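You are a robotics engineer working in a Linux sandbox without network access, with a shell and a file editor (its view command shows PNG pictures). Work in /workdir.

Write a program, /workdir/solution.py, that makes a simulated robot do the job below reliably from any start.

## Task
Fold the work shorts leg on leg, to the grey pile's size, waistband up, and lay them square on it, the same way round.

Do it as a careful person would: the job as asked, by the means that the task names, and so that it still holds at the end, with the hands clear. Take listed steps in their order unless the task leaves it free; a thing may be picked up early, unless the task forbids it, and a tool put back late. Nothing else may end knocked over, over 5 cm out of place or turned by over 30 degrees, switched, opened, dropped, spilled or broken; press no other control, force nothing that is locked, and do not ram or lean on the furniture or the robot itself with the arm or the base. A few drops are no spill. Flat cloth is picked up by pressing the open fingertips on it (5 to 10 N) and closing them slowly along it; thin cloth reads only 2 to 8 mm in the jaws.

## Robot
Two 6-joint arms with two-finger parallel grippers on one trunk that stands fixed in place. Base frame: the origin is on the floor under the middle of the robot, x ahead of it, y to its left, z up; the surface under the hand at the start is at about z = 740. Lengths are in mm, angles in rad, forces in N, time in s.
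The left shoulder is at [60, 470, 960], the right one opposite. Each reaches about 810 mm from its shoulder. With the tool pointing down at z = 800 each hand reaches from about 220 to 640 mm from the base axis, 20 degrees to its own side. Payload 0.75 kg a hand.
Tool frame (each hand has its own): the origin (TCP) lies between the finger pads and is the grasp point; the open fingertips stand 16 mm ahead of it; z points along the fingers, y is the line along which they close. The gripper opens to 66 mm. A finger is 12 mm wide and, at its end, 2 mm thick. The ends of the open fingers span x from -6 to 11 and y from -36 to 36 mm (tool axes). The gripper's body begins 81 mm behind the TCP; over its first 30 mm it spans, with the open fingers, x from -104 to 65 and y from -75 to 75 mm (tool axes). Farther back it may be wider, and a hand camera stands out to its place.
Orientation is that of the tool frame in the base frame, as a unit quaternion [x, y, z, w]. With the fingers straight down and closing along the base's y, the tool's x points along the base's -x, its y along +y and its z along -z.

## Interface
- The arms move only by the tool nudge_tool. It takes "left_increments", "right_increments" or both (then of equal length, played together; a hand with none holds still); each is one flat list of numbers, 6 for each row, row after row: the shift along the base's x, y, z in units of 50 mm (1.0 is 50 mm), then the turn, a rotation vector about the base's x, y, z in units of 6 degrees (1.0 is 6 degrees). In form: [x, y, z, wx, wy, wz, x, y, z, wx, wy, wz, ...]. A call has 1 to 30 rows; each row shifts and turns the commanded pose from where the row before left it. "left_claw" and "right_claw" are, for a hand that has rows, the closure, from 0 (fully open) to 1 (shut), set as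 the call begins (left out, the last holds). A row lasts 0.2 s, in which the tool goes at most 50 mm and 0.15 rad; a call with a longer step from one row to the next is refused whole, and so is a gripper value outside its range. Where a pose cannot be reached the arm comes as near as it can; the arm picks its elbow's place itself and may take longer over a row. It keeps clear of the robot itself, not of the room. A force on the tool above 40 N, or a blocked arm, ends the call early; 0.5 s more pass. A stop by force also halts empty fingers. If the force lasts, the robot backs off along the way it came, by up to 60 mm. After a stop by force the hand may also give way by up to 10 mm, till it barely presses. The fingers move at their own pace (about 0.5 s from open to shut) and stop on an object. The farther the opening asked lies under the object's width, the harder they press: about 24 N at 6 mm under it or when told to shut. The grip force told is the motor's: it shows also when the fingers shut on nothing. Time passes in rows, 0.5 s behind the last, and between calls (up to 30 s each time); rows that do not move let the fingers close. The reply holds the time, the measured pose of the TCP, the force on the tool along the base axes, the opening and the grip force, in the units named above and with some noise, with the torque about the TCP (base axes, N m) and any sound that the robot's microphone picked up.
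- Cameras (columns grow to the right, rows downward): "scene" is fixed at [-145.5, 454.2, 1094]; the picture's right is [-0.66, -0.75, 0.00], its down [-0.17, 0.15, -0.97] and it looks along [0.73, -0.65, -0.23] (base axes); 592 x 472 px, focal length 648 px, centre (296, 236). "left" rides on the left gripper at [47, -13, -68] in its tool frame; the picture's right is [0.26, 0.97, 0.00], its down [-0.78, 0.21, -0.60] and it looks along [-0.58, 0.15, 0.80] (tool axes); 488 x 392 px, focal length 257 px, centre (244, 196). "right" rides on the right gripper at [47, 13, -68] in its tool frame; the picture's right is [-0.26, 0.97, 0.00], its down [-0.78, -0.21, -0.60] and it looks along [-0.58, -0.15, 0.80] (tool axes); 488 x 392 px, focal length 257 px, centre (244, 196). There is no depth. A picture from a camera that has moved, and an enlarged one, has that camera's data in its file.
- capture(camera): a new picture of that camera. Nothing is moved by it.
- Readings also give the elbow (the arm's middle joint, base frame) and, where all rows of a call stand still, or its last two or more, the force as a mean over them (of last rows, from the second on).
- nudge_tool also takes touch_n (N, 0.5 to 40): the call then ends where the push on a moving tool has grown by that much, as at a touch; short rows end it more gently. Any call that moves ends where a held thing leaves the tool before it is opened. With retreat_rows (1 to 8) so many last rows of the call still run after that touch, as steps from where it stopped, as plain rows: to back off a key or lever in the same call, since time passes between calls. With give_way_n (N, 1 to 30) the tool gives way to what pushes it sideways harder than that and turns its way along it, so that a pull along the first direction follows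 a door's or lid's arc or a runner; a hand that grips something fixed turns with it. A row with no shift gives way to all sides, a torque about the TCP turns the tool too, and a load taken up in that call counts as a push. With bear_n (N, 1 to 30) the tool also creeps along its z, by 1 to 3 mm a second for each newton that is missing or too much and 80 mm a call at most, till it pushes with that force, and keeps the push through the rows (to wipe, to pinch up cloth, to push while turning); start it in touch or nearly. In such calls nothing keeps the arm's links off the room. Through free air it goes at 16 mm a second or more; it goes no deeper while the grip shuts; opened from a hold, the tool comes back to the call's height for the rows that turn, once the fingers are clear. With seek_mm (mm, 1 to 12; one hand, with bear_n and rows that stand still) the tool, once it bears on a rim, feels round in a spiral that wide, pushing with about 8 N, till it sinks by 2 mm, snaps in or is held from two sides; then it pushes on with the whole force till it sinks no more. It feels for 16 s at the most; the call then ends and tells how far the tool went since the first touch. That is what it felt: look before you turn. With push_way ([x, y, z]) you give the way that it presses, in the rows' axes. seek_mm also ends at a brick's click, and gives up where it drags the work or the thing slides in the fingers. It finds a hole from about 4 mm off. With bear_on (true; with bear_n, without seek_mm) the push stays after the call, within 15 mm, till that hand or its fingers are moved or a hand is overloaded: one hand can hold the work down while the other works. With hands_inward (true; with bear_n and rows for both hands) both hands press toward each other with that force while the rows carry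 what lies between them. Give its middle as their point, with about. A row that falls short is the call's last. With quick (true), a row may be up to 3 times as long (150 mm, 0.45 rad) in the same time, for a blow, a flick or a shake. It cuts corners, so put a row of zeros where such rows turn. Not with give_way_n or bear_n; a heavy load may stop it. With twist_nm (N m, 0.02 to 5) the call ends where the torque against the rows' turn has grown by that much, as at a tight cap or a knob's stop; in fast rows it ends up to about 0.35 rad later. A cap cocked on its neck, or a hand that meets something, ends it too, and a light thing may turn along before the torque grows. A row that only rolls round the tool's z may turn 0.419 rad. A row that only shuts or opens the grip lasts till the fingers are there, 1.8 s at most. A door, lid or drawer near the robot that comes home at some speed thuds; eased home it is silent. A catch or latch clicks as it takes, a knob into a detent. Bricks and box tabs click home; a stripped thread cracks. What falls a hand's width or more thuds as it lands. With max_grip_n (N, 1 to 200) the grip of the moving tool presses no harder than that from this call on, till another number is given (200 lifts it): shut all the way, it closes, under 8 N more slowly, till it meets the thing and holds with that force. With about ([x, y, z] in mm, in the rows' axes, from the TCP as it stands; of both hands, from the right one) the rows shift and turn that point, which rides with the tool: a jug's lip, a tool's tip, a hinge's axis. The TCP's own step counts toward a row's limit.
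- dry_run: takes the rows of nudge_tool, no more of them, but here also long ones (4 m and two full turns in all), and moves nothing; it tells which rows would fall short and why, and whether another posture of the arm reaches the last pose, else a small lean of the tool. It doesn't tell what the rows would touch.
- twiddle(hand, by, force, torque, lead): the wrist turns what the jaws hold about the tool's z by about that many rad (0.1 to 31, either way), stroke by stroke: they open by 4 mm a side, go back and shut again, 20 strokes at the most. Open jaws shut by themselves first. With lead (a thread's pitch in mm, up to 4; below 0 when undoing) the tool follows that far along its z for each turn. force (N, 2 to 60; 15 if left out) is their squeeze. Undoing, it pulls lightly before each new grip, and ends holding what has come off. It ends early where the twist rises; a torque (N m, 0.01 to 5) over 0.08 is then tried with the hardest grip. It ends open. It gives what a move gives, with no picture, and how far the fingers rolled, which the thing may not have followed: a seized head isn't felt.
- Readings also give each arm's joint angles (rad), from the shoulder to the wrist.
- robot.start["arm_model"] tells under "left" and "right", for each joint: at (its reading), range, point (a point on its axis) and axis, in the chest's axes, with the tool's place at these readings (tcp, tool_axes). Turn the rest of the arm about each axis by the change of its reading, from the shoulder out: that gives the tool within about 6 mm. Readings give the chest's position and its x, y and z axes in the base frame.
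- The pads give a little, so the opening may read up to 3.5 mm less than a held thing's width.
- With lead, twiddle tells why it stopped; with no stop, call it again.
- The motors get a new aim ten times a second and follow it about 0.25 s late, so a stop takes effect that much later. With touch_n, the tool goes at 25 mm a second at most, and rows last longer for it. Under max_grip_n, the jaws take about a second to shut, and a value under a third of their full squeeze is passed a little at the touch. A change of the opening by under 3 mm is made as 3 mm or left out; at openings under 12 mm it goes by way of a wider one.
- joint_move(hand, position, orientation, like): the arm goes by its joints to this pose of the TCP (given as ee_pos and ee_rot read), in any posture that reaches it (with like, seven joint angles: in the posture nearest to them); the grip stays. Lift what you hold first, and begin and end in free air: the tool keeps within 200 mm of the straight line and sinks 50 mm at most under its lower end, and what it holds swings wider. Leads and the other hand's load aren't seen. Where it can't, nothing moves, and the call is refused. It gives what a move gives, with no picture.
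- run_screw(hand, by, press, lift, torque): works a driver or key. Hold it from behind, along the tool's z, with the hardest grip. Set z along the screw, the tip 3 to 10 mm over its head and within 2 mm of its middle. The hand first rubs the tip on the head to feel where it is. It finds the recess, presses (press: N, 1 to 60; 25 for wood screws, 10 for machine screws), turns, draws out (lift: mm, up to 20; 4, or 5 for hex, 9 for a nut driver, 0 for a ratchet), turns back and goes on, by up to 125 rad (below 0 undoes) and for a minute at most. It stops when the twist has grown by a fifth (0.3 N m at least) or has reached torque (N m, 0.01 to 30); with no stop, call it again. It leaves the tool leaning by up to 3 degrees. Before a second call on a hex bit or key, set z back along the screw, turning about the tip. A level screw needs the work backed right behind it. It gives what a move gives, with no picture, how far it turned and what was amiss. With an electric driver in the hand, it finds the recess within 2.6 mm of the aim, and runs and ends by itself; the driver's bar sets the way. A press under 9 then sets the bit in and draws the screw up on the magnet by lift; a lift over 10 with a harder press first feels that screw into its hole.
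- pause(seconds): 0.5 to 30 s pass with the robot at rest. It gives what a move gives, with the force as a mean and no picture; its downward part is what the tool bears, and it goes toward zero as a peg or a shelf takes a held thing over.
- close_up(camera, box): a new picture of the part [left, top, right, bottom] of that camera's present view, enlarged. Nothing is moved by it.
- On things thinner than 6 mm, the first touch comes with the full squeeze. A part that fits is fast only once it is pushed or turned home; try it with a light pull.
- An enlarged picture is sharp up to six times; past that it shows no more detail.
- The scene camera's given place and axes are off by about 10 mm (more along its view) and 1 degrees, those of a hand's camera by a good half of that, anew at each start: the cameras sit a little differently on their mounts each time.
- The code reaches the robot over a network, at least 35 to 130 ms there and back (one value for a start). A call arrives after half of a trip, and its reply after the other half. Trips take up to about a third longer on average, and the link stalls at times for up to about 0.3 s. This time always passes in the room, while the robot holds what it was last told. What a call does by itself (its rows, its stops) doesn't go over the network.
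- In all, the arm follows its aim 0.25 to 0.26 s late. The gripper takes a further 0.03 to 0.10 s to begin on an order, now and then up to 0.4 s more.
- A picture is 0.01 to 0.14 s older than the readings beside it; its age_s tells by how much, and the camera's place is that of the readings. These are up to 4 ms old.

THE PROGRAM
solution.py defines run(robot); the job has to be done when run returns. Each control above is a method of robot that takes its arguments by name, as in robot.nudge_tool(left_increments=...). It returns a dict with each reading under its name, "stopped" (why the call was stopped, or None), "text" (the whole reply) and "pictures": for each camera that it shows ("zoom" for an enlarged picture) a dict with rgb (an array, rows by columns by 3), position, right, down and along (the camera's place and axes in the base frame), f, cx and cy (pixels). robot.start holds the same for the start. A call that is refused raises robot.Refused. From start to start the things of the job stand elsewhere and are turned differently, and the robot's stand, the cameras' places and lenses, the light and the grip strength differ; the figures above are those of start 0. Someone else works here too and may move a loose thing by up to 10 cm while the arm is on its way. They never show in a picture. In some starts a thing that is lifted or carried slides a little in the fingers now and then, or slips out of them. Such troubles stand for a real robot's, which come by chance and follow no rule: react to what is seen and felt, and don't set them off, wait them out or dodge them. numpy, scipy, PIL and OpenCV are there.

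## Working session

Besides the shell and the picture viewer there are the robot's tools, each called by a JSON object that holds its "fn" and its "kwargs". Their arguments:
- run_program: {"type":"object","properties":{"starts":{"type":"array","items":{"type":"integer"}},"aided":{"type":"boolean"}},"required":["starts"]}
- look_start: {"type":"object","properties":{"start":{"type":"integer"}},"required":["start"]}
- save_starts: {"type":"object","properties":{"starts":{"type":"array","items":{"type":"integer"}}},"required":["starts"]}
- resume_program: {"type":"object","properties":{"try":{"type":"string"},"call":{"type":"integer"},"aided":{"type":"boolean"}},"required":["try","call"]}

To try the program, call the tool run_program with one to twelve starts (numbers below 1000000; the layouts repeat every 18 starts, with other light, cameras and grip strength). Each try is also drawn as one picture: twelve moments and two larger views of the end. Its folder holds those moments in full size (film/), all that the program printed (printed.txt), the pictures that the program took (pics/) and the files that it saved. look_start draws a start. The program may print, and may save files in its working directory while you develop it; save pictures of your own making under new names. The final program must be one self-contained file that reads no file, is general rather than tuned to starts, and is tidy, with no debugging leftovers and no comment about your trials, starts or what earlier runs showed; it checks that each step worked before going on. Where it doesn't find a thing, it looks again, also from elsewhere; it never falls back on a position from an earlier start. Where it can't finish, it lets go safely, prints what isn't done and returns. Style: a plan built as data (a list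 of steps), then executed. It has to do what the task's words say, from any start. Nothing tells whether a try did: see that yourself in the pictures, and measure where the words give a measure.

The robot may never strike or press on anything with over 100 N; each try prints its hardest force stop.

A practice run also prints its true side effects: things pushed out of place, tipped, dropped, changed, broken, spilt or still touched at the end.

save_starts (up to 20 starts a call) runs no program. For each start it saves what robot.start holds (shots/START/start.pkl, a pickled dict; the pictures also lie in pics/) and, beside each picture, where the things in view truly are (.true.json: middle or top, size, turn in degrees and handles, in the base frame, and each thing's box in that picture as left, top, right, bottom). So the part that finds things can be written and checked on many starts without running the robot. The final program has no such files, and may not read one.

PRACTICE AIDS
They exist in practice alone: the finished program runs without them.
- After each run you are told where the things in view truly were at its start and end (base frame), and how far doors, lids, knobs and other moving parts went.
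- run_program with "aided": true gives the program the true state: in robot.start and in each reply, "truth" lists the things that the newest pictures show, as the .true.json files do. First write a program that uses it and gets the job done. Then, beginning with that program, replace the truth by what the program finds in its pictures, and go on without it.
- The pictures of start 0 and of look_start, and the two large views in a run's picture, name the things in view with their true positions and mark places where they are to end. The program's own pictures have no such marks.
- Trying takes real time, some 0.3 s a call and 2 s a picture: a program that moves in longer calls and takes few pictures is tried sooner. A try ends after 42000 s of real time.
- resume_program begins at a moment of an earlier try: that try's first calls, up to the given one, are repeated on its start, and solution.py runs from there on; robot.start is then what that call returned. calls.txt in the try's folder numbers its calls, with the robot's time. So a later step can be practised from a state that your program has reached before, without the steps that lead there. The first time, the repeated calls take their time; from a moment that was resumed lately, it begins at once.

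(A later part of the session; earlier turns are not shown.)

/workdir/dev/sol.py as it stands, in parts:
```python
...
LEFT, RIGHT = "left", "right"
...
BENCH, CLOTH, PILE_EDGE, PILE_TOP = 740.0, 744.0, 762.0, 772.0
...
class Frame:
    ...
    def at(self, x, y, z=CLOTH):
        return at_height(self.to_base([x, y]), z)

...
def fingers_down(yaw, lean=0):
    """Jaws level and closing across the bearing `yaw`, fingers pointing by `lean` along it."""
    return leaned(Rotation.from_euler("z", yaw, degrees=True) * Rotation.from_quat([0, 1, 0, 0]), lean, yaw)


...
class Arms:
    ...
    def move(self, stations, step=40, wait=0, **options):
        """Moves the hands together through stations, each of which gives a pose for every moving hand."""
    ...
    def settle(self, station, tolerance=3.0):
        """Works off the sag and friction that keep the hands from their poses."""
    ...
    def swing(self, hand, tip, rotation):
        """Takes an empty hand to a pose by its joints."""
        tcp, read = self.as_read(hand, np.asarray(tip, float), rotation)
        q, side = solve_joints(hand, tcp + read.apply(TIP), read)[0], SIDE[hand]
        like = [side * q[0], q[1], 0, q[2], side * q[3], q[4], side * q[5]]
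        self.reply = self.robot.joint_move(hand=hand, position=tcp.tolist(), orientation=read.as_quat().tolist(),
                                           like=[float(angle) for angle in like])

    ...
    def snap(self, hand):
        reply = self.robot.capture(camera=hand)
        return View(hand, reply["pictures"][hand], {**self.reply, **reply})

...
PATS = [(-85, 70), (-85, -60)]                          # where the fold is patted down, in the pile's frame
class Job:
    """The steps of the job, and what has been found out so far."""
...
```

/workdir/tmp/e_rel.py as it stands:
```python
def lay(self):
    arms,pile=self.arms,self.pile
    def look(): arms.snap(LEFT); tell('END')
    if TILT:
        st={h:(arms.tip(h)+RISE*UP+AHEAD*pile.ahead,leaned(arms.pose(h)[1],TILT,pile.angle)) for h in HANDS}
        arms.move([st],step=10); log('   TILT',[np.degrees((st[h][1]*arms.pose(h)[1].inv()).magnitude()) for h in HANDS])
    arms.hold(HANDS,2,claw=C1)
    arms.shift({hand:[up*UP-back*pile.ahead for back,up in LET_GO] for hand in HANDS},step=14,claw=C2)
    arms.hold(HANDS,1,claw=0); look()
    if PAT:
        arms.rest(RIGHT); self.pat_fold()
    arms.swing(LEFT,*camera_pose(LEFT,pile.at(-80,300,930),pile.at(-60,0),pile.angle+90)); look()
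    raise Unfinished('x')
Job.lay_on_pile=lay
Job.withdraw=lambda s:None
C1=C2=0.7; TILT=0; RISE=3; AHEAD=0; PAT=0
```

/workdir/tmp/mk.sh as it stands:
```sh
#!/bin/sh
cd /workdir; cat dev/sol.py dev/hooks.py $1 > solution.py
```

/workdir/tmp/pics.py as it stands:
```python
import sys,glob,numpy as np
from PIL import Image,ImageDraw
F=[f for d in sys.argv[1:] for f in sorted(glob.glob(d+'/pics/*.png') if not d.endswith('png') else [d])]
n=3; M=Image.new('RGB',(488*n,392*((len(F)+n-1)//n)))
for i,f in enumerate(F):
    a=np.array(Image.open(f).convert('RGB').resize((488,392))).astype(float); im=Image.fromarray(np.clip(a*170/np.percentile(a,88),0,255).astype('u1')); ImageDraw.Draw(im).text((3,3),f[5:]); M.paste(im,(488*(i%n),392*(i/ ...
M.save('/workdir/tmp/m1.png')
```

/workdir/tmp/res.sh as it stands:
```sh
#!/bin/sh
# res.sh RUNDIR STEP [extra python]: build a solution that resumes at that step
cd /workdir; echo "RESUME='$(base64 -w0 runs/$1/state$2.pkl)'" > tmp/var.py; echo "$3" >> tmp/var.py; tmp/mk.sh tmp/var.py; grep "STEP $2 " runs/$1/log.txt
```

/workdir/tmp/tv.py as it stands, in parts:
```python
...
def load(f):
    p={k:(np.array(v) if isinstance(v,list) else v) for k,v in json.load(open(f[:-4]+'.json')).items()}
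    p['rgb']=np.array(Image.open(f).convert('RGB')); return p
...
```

View /workdir/tmp/m1.png

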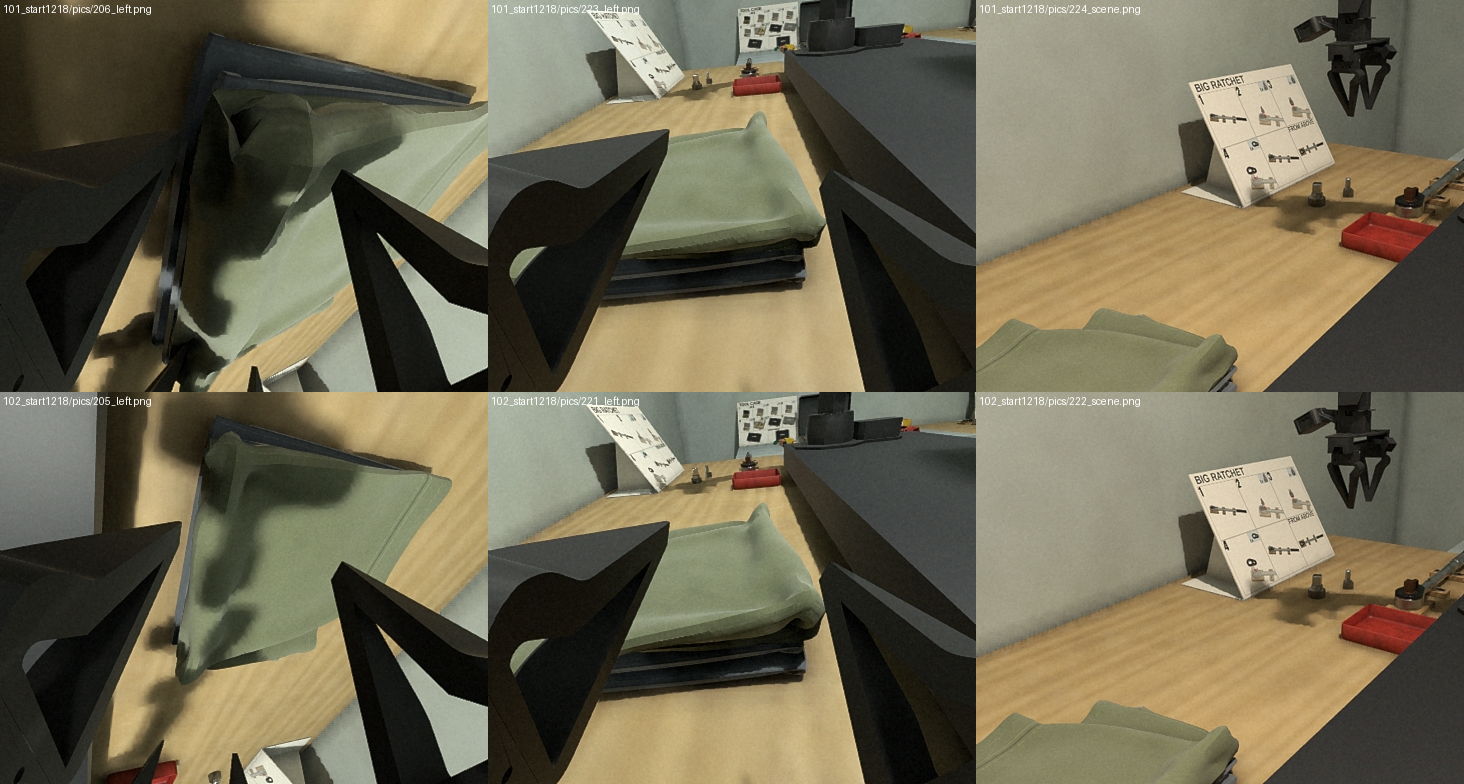

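```bash
cd /workdir; python3 tmp/pre.py 056 072 097 | tail -7; python3 - <<'E'
import numpy as np
R=np.load('/workdir/tmp/pre.npy'); N='phx phy pnx pny gR pex pey pea hx0 hy0 nx0 ny0 fl0 hx hy nx ny fl'.split(); c={n:R[:,i] for i,n in enumerate(N)}
for t in ('hy','ny','fl'):
  for F in (['gR'],['phy'],['phy','pny'],['phy','pny','gR','pey']):
    X=np.c_[[c[f]-c[f].mean() for f in F]].T; y=c[t]-c[t].mean(); b=np.linalg.lstsq(X,y,rcond=None)[0]; print(t,F,b.round(2),y.std().round(1),np.sqrt(((y-X@b)**2).sum()/(len(y)-len(F)-1)).round(1))
E
tmp/res.sh 097_start1218 10 "$(cat tmp/e_rel.py); C1=C2=0.55; LET_GO=[(4,18),(28,34),(28,130)]; PAT=1; PATS=[(-85,85),(-88,-68)]"
```

```text
           phx   phy   pnx   pny    gR   pex   pey   pea    hx    hy    nx    ny    fl    hx    hy    nx    ny    fl
mu       -208  -287   262    -2  -227    -2    -3     1    33  -155   135   149   155    34  -153   135   150   155
sd        8.6   7.0   6.1   7.1   5.6   3.3   2.8   0.8  22.5   9.5   7.7  10.8   6.3  22.8   8.8   7.8  11.0   6.4
hy0      0.09  0.39  0.21  0.16  0.32 -0.02  0.26 -0.04  0.29  1.00 -0.11  0.09  0.15  0.29  0.98 -0.07  0.04  0.19
ny0      0.22 -0.24  0.30  0.37  0.22 -0.28  0.45  0.32  0.03  0.09 -0.50  1.00  0.07 -0.00  0.10 -0.50  0.99  0.08
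hy1      0.07  0.38  0.21  0.14  0.34  0.02  0.23 -0.05  0.29  0.98 -0.13  0.10  0.17  0.29  1.00 -0.09  0.05  0.21
ny1      0.19 -0.24  0.26  0.35  0.21 -0.28  0.42  0.36  0.02  0.04 -0.50  0.99  0.08 -0.01  0.05 -0.52  1.00  0.08
hy ['gR'] [0.53] 8.8 8.5
hy ['phy'] [0.48] 8.8 8.3
hy ['phy', 'pny'] [ 0.49 -0.03] 8.8 8.5
hy ['phy', 'pny', 'gR', 'pey'] [ 0.47 -0.39  0.25  1.07] 8.8 8.3
ny ['gR'] [0.4] 11.0 11.0
ny ['phy'] [-0.38] 11.0 10.9
ny ['phy', 'pny'] [-0.74  0.85] 11.0 9.5
ny ['phy', 'pny', 'gR', 'pey'] [-0.86  0.62  0.52  0.58] 11.0 9.2
fl ['gR'] [0.24] 6.4 6.4
fl ['phy'] [0.33] 6.4 6.1
fl ['phy', 'pny'] [0.13 0.49] 6.4 5.2
fl ['phy', 'pny', 'gR', 'pey'] [ 0.05  0.78  0.14 -0.92] 6.4 5.2
STEP 10 lay_on_pile after call 156
```

{"fn": "resume_program", "kwargs": {"try": "097_start1218", "call": 168, "aided": true}}

```text
start 1218: the program ran to its end; ended at 289 s after 19 calls; force stops 0; side effects: shorts pile was pushed out of place; picture: runs/103_start1218/film.png
truly, at the start (base frame, mm): work shorts middle [423.0, -50.0, 743.0], its own corners (two of the hem, then the upper outer ends) [[185.0, -367.0, 746.0], [185.0, 267.0, 746.0], [665.0, 148.0, 747.0], [664.0, -245.0, 750.0]], the middle of its top edge [665.0, -50.0, 743.0], 100% lying open; scrap tray middle [280.0, -470.0, 756.0], turned -90.0 degrees; folded shorts middle [374.0, 437.0, 764.0], turned -93.0 degrees
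truly, at the end (base frame, mm): work shorts middle [371.0, 169.0, 783.0], its own corners (two of the hem, then the upper outer ends) [[427.0, 9.0, 779.0], [481.0, 37.0, 783.0], [531.0, 113.0, 773.0], [538.0, 130.0, 791.0]], the middle of its top edge [520.0, 312.0, 775.0], 31% lying open; folded shorts middle [397.0, 138.0, 764.0], turned -85.0 degrees; folded shorts middle [392.0, 145.0, 748.0], turned -86.0 degrees; scrap tray middle [280.0, -470.0, 756.0], turned -90.0 degrees; worn gear middle [305.0, -610.0, 782.0], turned -90.0 degrees; ratchet cover middle [305.0, -623.0, 780.0], turned -90.0 degrees; worn pawl middle [305.0, -642.0, 778.0], turned -90.0 degrees; new gear middle [500.0, -580.0, 765.0], turned -70.0 degrees; new pawl middle [469.0, -669.0, 761.0], turned -55.0 degrees
FAIL lay the shorts on the pile x
```

```bash
cd /workdir; tmp/res.sh 097_start1218 10 "$(cat tmp/e_rel.py); C1=C2=0.7; LET_GO=[(4,26),(24,42),(24,130)]; PAT=1; PATS=[(-95,85),(-102,-72)]"
```

```text
STEP 10 lay_on_pile after call 156
```

{"fn": "resume_program", "kwargs": {"try": "097_start1218", "call": 168, "aided": true}}

```text
start 1218: the program ran to its end; ended at 289 s after 19 calls; force stops 0; side effects: shorts pile was pushed out of place; picture: runs/104_start1218/film.png
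truly, at the start (base frame, mm): work shorts middle [423.0, -50.0, 743.0], its own corners (two of the hem, then the upper outer ends) [[185.0, -367.0, 746.0], [185.0, 267.0, 746.0], [665.0, 148.0, 747.0], [664.0, -245.0, 750.0]], the middle of its top edge [665.0, -50.0, 743.0], 100% lying open; scrap tray middle [280.0, -470.0, 756.0], turned -90.0 degrees; folded shorts middle [374.0, 437.0, 764.0], turned -93.0 degrees
truly, at the end (base frame, mm): work shorts middle [360.0, 170.0, 782.0], its own corners (two of the hem, then the upper outer ends) [[426.0, 10.0, 779.0], [481.0, 38.0, 784.0], [522.0, 120.0, 774.0], [523.0, 137.0, 793.0]], the middle of its top edge [500.0, 319.0, 773.0], 32% lying open; folded shorts middle [397.0, 138.0, 764.0], turned -85.0 degrees; folded shorts middle [392.0, 146.0, 748.0], turned -86.0 degrees; scrap tray middle [280.0, -470.0, 756.0], turned -90.0 degrees; worn gear middle [305.0, -610.0, 782.0], turned -90.0 degrees; ratchet cover middle [305.0, -623.0, 780.0], turned -90.0 degrees; worn pawl middle [305.0, -642.0, 778.0], turned -90.0 degrees; new gear middle [500.0, -580.0, 765.0], turned -70.0 degrees; new pawl middle [469.0, -669.0, 761.0], turned -55.0 degrees
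FAIL lay the shorts on the pile x
```

```bash
cd /workdir; cat > tmp/last.sh <<'E'
cd /workdir; cp dev/sol.py solution.py; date; for d in $(ls -d runs/* | tail -$1); do echo $d; grep -E 'INPILE|TILT|SHORT|stopped|CRASH|Error' $d/log.txt | cut -c1-190 | uniq; done; python3 tmp/pics.py $(for d in $(ls -d runs/* | tail -$1); do ls $d/pics/*.png | tail -3; done)
E
sh tmp/last.sh 2
```

```text
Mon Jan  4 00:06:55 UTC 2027
runs/103_start1218
   INPILE END corners [[-136, -124], [76, -108], [138, 164], [-139, 152]] own [[18, -131], [76, -108], [131, -37], [140, -20]] neck [138, 163] top 822.0
   INPILE END corners [[-135, -123], [75, -108], [138, 164], [-142, 152]] own [[19, -131], [75, -108], [131, -37], [140, -20]] neck [138, 163] top 819.0
runs/104_start1218
   INPILE END corners [[-138, -125], [75, -107], [118, 171], [-161, 149]] own [[18, -130], [75, -107], [123, -29], [126, -12]] neck [118, 171] top 822.0
   INPILE END corners [[-148, -121], [75, -107], [118, 171], [-165, 151]] own [[18, -130], [75, -107], [123, -29], [125, -12]] neck [118, 171] top 813.0
```

View /workdir/tmp/m1.png

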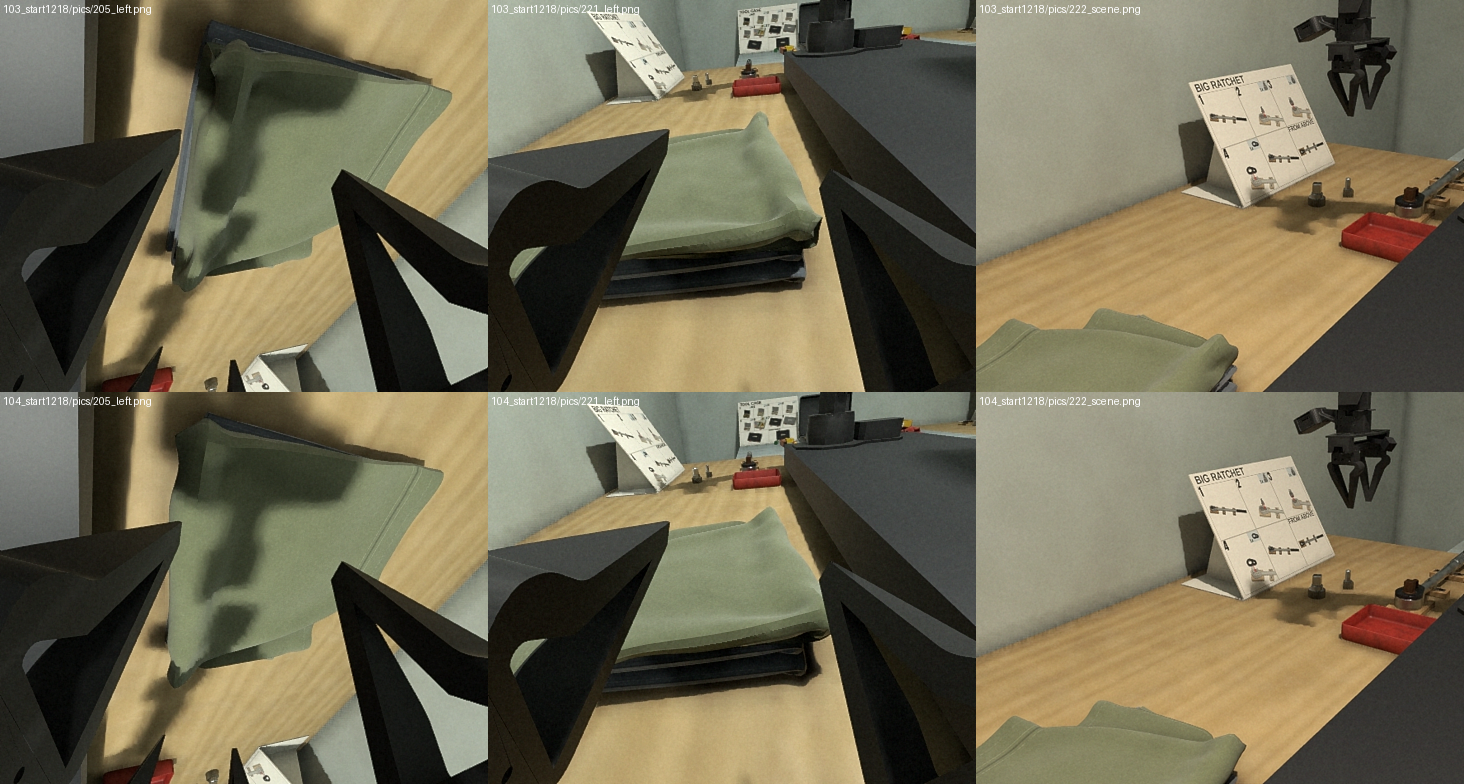

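```bash
cd /workdir; sed -i 's/arms.hold(HANDS,2,claw=C1)/arms.hold(HANDS,2,claw=C1); CL and arms.hold([LEFT],1,claw=CL)/; s/^C1=C2=0.7;/CL=0; C1=C2=0.7;/' tmp/e_rel.py; tmp/res.sh 097_start1218 10 "$(cat tmp/e_rel.py); C1=C2=0.55; LET_GO=[(4,18),(28,34),(28,130)]; PAT=1; PATS=[(-100,85),(-102,-72)]"
```

```text
STEP 10 lay_on_pile after call 156
```

{"fn": "resume_program", "kwargs": {"try": "097_start1218", "call": 168, "aided": true}}

```text
start 1218: the program ran to its end; ended at 288 s after 18 calls; force stops 0; side effects: shorts pile was pushed out of place; picture: runs/105_start1218/film.png
truly, at the start (base frame, mm): work shorts middle [423.0, -50.0, 743.0], its own corners (two of the hem, then the upper outer ends) [[185.0, -367.0, 746.0], [185.0, 267.0, 746.0], [665.0, 148.0, 747.0], [664.0, -245.0, 750.0]], the middle of its top edge [665.0, -50.0, 743.0], 100% lying open; scrap tray middle [280.0, -470.0, 756.0], turned -90.0 degrees; folded shorts middle [374.0, 437.0, 764.0], turned -93.0 degrees
truly, at the end (base frame, mm): work shorts middle [370.0, 169.0, 782.0], its own corners (two of the hem, then the upper outer ends) [[427.0, 9.0, 779.0], [482.0, 37.0, 783.0], [531.0, 113.0, 773.0], [538.0, 130.0, 791.0]], the middle of its top edge [520.0, 312.0, 775.0], 32% lying open; folded shorts middle [397.0, 138.0, 764.0], turned -85.0 degrees; folded shorts middle [392.0, 145.0, 748.0], turned -86.0 degrees; scrap tray middle [280.0, -470.0, 756.0], turned -90.0 degrees; worn gear middle [305.0, -610.0, 782.0], turned -90.0 degrees; ratchet cover middle [305.0, -623.0, 780.0], turned -90.0 degrees; worn pawl middle [305.0, -642.0, 778.0], turned -90.0 degrees; new gear middle [500.0, -580.0, 765.0], turned -70.0 degrees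; new pawl middle [469.0, -669.0, 761.0], turned -55.0 degrees
FAIL lay the shorts on the pile x
```

```bash
cd /workdir; tmp/res.sh 097_start1218 10 "$(cat tmp/e_rel.py); C1=0.7; CL=0.55; C2=None; PAT=1; PATS=[(-95,70),(-102,-72)]"
```

```text
STEP 10 lay_on_pile after call 156
```

{"fn": "resume_program", "kwargs": {"try": "097_start1218", "call": 168, "aided": true}}

```text
start 1218: the program ran to its end; ended at 289 s after 19 calls; force stops 0; side effects: shorts pile was pushed out of place; picture: runs/106_start1218/film.png
truly, at the start (base frame, mm): work shorts middle [423.0, -50.0, 743.0], its own corners (two of the hem, then the upper outer ends) [[185.0, -367.0, 746.0], [185.0, 267.0, 746.0], [665.0, 148.0, 747.0], [664.0, -245.0, 750.0]], the middle of its top edge [665.0, -50.0, 743.0], 100% lying open; scrap tray middle [280.0, -470.0, 756.0], turned -90.0 degrees; folded shorts middle [374.0, 437.0, 764.0], turned -93.0 degrees
truly, at the end (base frame, mm): work shorts middle [368.0, 168.0, 782.0], its own corners (two of the hem, then the upper outer ends) [[426.0, 9.0, 779.0], [482.0, 37.0, 783.0], [531.0, 113.0, 773.0], [528.0, 120.0, 794.0]], the middle of its top edge [519.0, 308.0, 783.0], 31% lying open; folded shorts middle [397.0, 138.0, 764.0], turned -85.0 degrees; folded shorts middle [392.0, 145.0, 748.0], turned -86.0 degrees; scrap tray middle [280.0, -470.0, 756.0], turned -90.0 degrees; worn gear middle [305.0, -610.0, 782.0], turned -90.0 degrees; ratchet cover middle [305.0, -623.0, 780.0], turned -90.0 degrees; worn pawl middle [305.0, -642.0, 778.0], turned -90.0 degrees; new gear middle [500.0, -580.0, 765.0], turned -70.0 degrees; new pawl middle [469.0, -669.0, 761.0], turned -55.0 degrees
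FAIL lay the shorts on the pile x
```

```bash
sh /workdir/tmp/last.sh 2
```

```text
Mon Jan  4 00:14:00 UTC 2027
runs/105_start1218
   INPILE END corners [[-136, -124], [76, -108], [138, 164], [-139, 152]] own [[18, -131], [76, -108], [131, -37], [140, -20]] neck [138, 163] top 822.0
   INPILE END corners [[-136, -124], [76, -108], [138, 164], [-153, 149]] own [[19, -131], [76, -108], [131, -37], [140, -20]] neck [138, 163] top 820.0
runs/106_start1218
   INPILE END corners [[-138, -123], [76, -108], [136, 159], [-140, 152]] own [[18, -131], [76, -108], [131, -37], [129, -30]] neck [136, 159] top 823.0
   INPILE END corners [[-138, -123], [76, -108], [136, 159], [-151, 149]] own [[18, -131], [76, -108], [131, -37], [129, -29]] neck [136, 159] top 822.0
```

View /workdir/tmp/m1.png

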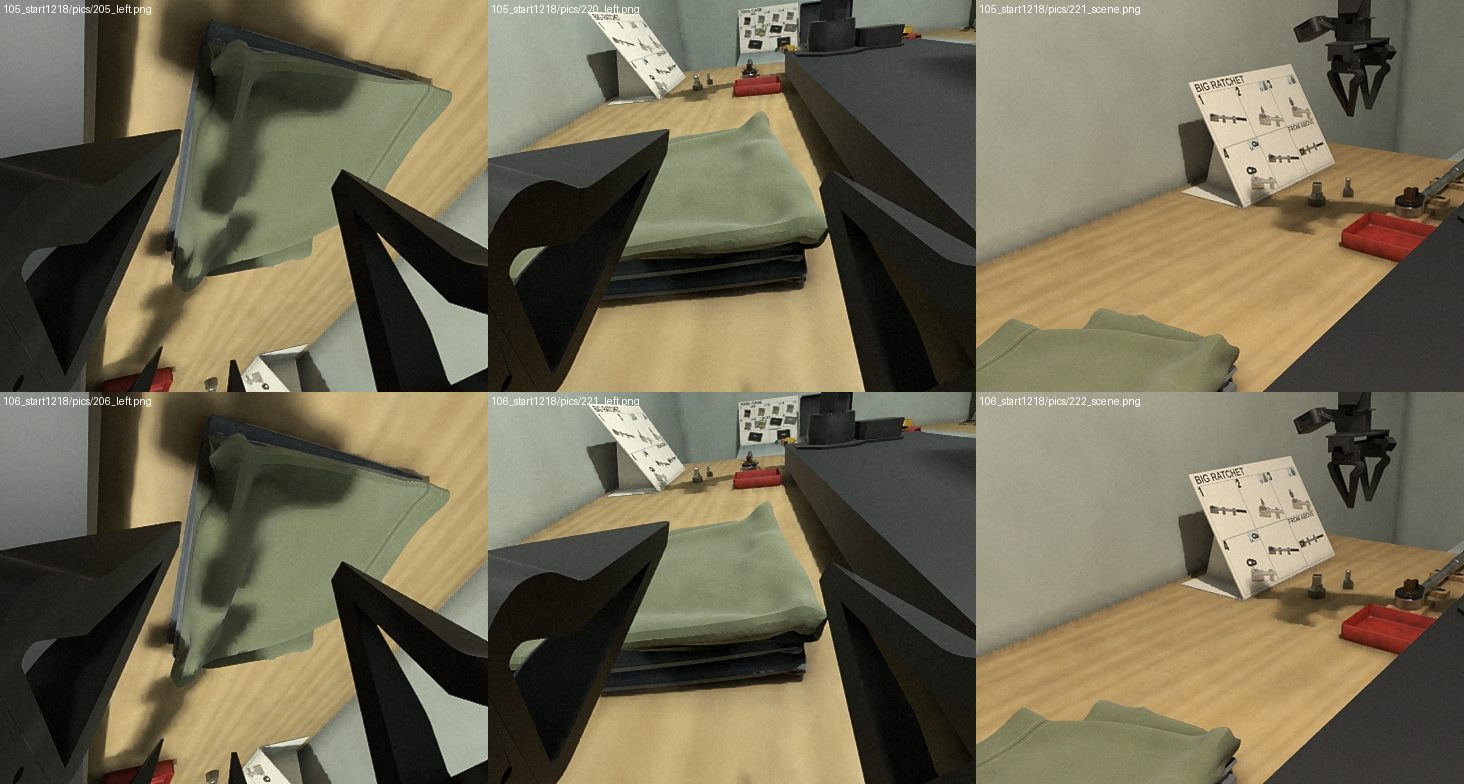

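```bash
cd /workdir; cat >> tmp/e_rel.py <<'E'
def pat(self):
    arms, pile = self.arms, self.pile
    rotation = fingers_down(pile.angle)
    arms.swing(LEFT, pile.at(*PATS[0][:2], PILE_TOP + 120), rotation)
    for x,y,b in PATS:
        over, down, out = ({LEFT: (pile.at(x-s,y, PILE_TOP + height), rotation)} for s,height in ((0,65), (b,10), (b,65)))
        arms.move([over], step=25)
        arms.settle(over, 4); arms.snap(LEFT)
        arms.move([down], step=12, wait=2)
        arms.move([out], step=20)
Job.pat_fold=pat
X=0
E
tmp/res.sh 097_start1218 10 "$(cat tmp/e_rel.py); C1=C2=0.55; LET_GO=[(4,18),(28,34),(28,130)]; PAT=1; PATS=[(-114,-78,0)]"
```

```text
STEP 10 lay_on_pile after call 156
```

{"fn": "resume_program", "kwargs": {"try": "097_start1218", "call": 168, "aided": true}}

```text
start 1218: the program ran to its end; ended at 281 s after 14 calls; force stops 0; side effects: shorts pile was pushed out of place; picture: runs/107_start1218/film.png
truly, at the start (base frame, mm): work shorts middle [423.0, -50.0, 743.0], its own corners (two of the hem, then the upper outer ends) [[185.0, -367.0, 746.0], [185.0, 267.0, 746.0], [665.0, 148.0, 747.0], [664.0, -245.0, 750.0]], the middle of its top edge [665.0, -50.0, 743.0], 100% lying open; scrap tray middle [280.0, -470.0, 756.0], turned -90.0 degrees; folded shorts middle [374.0, 437.0, 764.0], turned -93.0 degrees
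truly, at the end (base frame, mm): work shorts middle [348.0, 215.0, 780.0], its own corners (two of the hem, then the upper outer ends) [[349.0, 35.0, 778.0], [415.0, 51.0, 784.0], [486.0, 115.0, 774.0], [487.0, 136.0, 793.0]], the middle of its top edge [531.0, 309.0, 774.0], 31% lying open; folded shorts middle [397.0, 138.0, 764.0], turned -85.0 degrees; folded shorts middle [392.0, 145.0, 748.0], turned -86.0 degrees; scrap tray middle [280.0, -470.0, 756.0], turned -90.0 degrees; worn gear middle [305.0, -610.0, 782.0], turned -90.0 degrees; ratchet cover middle [305.0, -623.0, 780.0], turned -90.0 degrees; worn pawl middle [305.0, -642.0, 778.0], turned -90.0 degrees; new gear middle [500.0, -580.0, 765.0], turned -70.0 degrees; new pawl middle [469.0, -669.0, 761.0], turned -55.0 degrees
FAIL lay the shorts on the pile x
```

```bash
cd /workdir; tmp/res.sh 097_start1218 10 "$(cat tmp/e_rel.py); C1=C2=0.55; LET_GO=[(4,18),(28,34),(28,130)]; PAT=1; PATS=[(-88,-74,32)]"
```

```text
STEP 10 lay_on_pile after call 156
```

{"fn": "resume_program", "kwargs": {"try": "097_start1218", "call": 168, "aided": true}}

```text
start 1218: the program ran to its end; ended at 284 s after 17 calls; force stops 0; side effects: shorts pile was pushed out of place; picture: runs/108_start1218/film.png
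truly, at the start (base frame, mm): work shorts middle [423.0, -50.0, 743.0], its own corners (two of the hem, then the upper outer ends) [[185.0, -367.0, 746.0], [185.0, 267.0, 746.0], [665.0, 148.0, 747.0], [664.0, -245.0, 750.0]], the middle of its top edge [665.0, -50.0, 743.0], 100% lying open; scrap tray middle [280.0, -470.0, 756.0], turned -90.0 degrees; folded shorts middle [374.0, 437.0, 764.0], turned -93.0 degrees
truly, at the end (base frame, mm): work shorts middle [359.0, 185.0, 782.0], its own corners (two of the hem, then the upper outer ends) [[393.0, 11.0, 775.0], [457.0, 36.0, 782.0], [517.0, 111.0, 774.0], [504.0, 130.0, 794.0]], the middle of its top edge [523.0, 311.0, 775.0], 32% lying open; folded shorts middle [397.0, 138.0, 764.0], turned -85.0 degrees; folded shorts middle [392.0, 145.0, 748.0], turned -86.0 degrees; scrap tray middle [280.0, -470.0, 756.0], turned -90.0 degrees; worn gear middle [305.0, -610.0, 782.0], turned -90.0 degrees; ratchet cover middle [305.0, -623.0, 780.0], turned -90.0 degrees; worn pawl middle [305.0, -642.0, 778.0], turned -90.0 degrees; new gear middle [500.0, -580.0, 765.0], turned -70.0 degrees; new pawl middle [469.0, -669.0, 761.0], turned -55.0 degrees
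FAIL lay the shorts on the pile x
```

```bash
sh /workdir/tmp/last.sh 2
```

```text
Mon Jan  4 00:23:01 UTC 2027
runs/107_start1218
   INPILE END corners [[-136, -124], [76, -108], [138, 164], [-139, 152]] own [[18, -131], [76, -108], [131, -37], [140, -20]] neck [138, 163] top 822.0
   INPILE END corners [[10, -88], [149, 163], [-125, 216], [-188, -34]] own [[-57, -98], [10, -88], [87, -31], [89, -10]] neck [148, 159] top 822.0
   INPILE END corners [[10, -88], [149, 163], [-125, 216], [-188, -34]] own [[-57, -98], [10, -88], [87, -31], [89, -10]] neck [148, 159] top 823.0
runs/108_start1218
   INPILE END corners [[-136, -124], [76, -108], [138, 164], [-139, 152]] own [[18, -131], [76, -108], [131, -37], [140, -20]] neck [138, 163] top 822.0
   INPILE END corners [[-157, -87], [51, -107], [140, 162], [-153, 175]] own [[-15, -126], [51, -107], [117, -37], [106, -17]] neck [141, 161] top 829.0
```

View /workdir/tmp/m1.png

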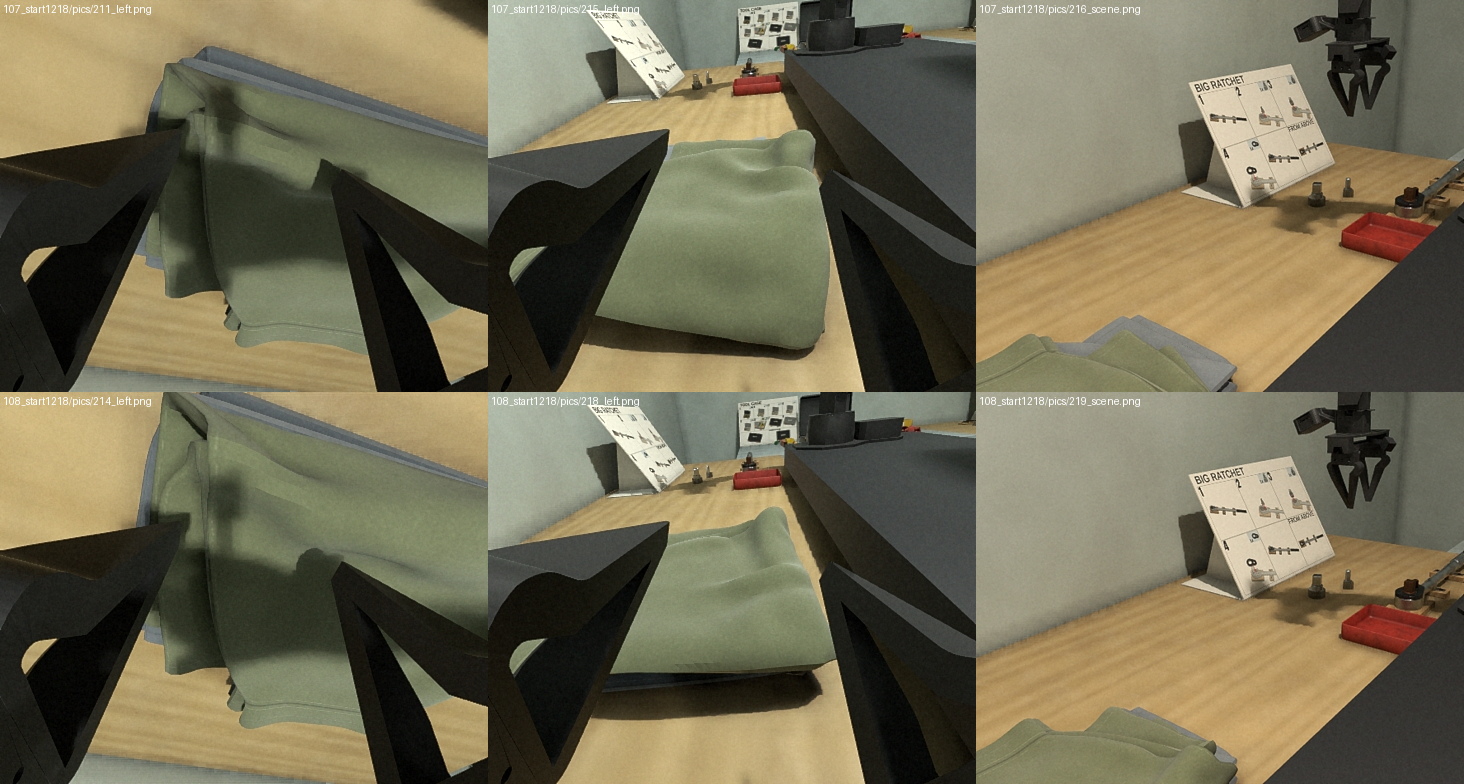

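```bash
cd /workdir; cp dev/sol.py solution.py; grep '^#' runs/107_start1218/log.txt | tail -6 | cut -c1-120;  grep '^#' runs/108_start1218/log.txt | tail -4 | cut -c1-120; grep '^#' runs/105_start1218/log.txt | tail -11 | cut -c1-120; for d in runs/097_*; do sed -n '/STEP 11/,/STEP 12/p' $d/log.txt | grep '^#' | sed -E 's/.* l \[ *\S+ +\S+ +([0-9]+).*F=\[ *\S+ +\S+ +(\S+)\].*/\1:\2/' | tr '\n' ' '; echo; done
```

```text
#6 t=274 j  l [287.1  57.4 885.3] F=[-2.  4. -1.] w=66.0 g=0.1 
#7 t=275 n  l [292.5  49.  842.1] F=[-0. -1.  1.] w=66.0 g=0.1 
#8 t=276 n  l [290.5  53.1 835.5] F=[ 0. -1.  1.] w=66.0 g=0.0 
#10 t=278 n  l [289.5  54.1 783.4] F=[-0. -0.  3.] w=66.0 g=0.1 
#11 t=279 n  l [286.6  60.3 818.8] F=[-1.  0. -2.] w=66.0 g=0.0 
#12 t=281 j  l [304.5 346.  885.7] F=[-0.  2.  1.] w=66.0 g=0.1 
#11 t=278 n  l [316.   58.7 836.4] F=[-0. -0. -2.] w=66.0 g=0.1 
#13 t=280 n  l [288.1  51.6 796.6] F=[-0. -2.  3.] w=66.0 g=0.0 
#14 t=281 n  l [279.6  64.3 819.6] F=[-0. -0. -2.] w=66.0 g=0.0 
#15 t=284 j  l [305.2 345.7 886.1] F=[1. 0. 1.] w=66.0 g=0.1 
#6 t=274 j  l [287.  220.4 887.4] F=[-3.  2. -0.] w=66.0 g=0.1 
#7 t=275 n  l [293.6 212.4 840.7] F=[ 1. -0.  2.] w=66.0 g=0.1 
#8 t=276 n  l [290.4 217.3 834.7] F=[ 1. -2.  1.] w=66.0 g=0.0 
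#9 t=278 n  l [291.4 217.5 784.8] F=[-0. -0.  2.] w=66.0 g=0.1 
#10 t=279 n  l [287.  223.7 826.4] F=[ 0.  0. -2.] w=66.0 g=0.2 
#11 t=281 n  l [306.5  59.3 840.8] F=[-3.  3. -1.] w=66.0 g=0.1 
#12 t=282 n  l [302.   57.7 838.7] F=[-2.  4.  1.] w=66.0 g=0.0 
#13 t=284 n  l [301.   56.9 785.5] F=[ 1. -1.  1.] w=66.0 g=0.0 
#14 t=285 n  l [296.9  65.7 816.9] F=[ 1. -1. -3.] w=66.0 g=0.1 
#15 t=286 n  l [298.4  64.8 878.7] F=[-1.  0. -3.] w=66.0 g=0.0 
#16 t=288 j  l [305.2 345.2 885.9] F=[1. 1. 0.] w=66.0 g=0.1 
887:-0. 840:2. 836:2. 783:3. 825:-3. 843:-0. 840:2. 836:1. 783:3. 819:-2. 879:-2. 
887:-0. 841:2. 835:1. 784:5. 824:-2. 842:1. 839:1. 785:2. 819:-1. 879:-2. 
887:-1. 841:2. 836:1. 783:4. 824:-3. 842:-1. 837:0. 787:2. 820:-2. 879:-3. 
887:-0. 841:1. 836:2. 784:7. 823:-3. 842:0. 837:0. 786:2. 820:-2. 880:-3. 
886:-1. 841:0. 837:2. 782:4. 824:-2. 843:0. 838:-0. 784:2. 820:-3. 880:-2. 
887:-1. 842:1. 836:1. 782:4. 824:-3. 842:-0. 841:1. 837:1. 782:2. 820:-2. 880:-2. 
887:-1. 840:1. 836:1. 783:4. 824:-3. 845:-0. 837:1. 783:2. 822:-3. 882:-1. 
886:-1. 842:1. 836:1. 782:3. 824:-3. 843:0. 836:0. 786:2. 820:-2. 880:-2. 
886:-0. 841:1. 836:1. 783:4. 824:-3. 843:0. 839:0. 785:2. 819:-2. 879:-2. 
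887:-1. 842:2. 835:2. 782:4. 825:-4. 841:0. 839:1. 785:2. 817:-2. 879:-3. 
887:-1. 841:2. 836:2. 783:4. 825:-2. 842:1. 839:1. 784:4. 817:-2. 877:-2. 
886:-0. 842:2. 836:2. 782:4. 822:-2. 844:0. 840:2. 836:1. 783:3. 817:-2. 877:-2. 
```

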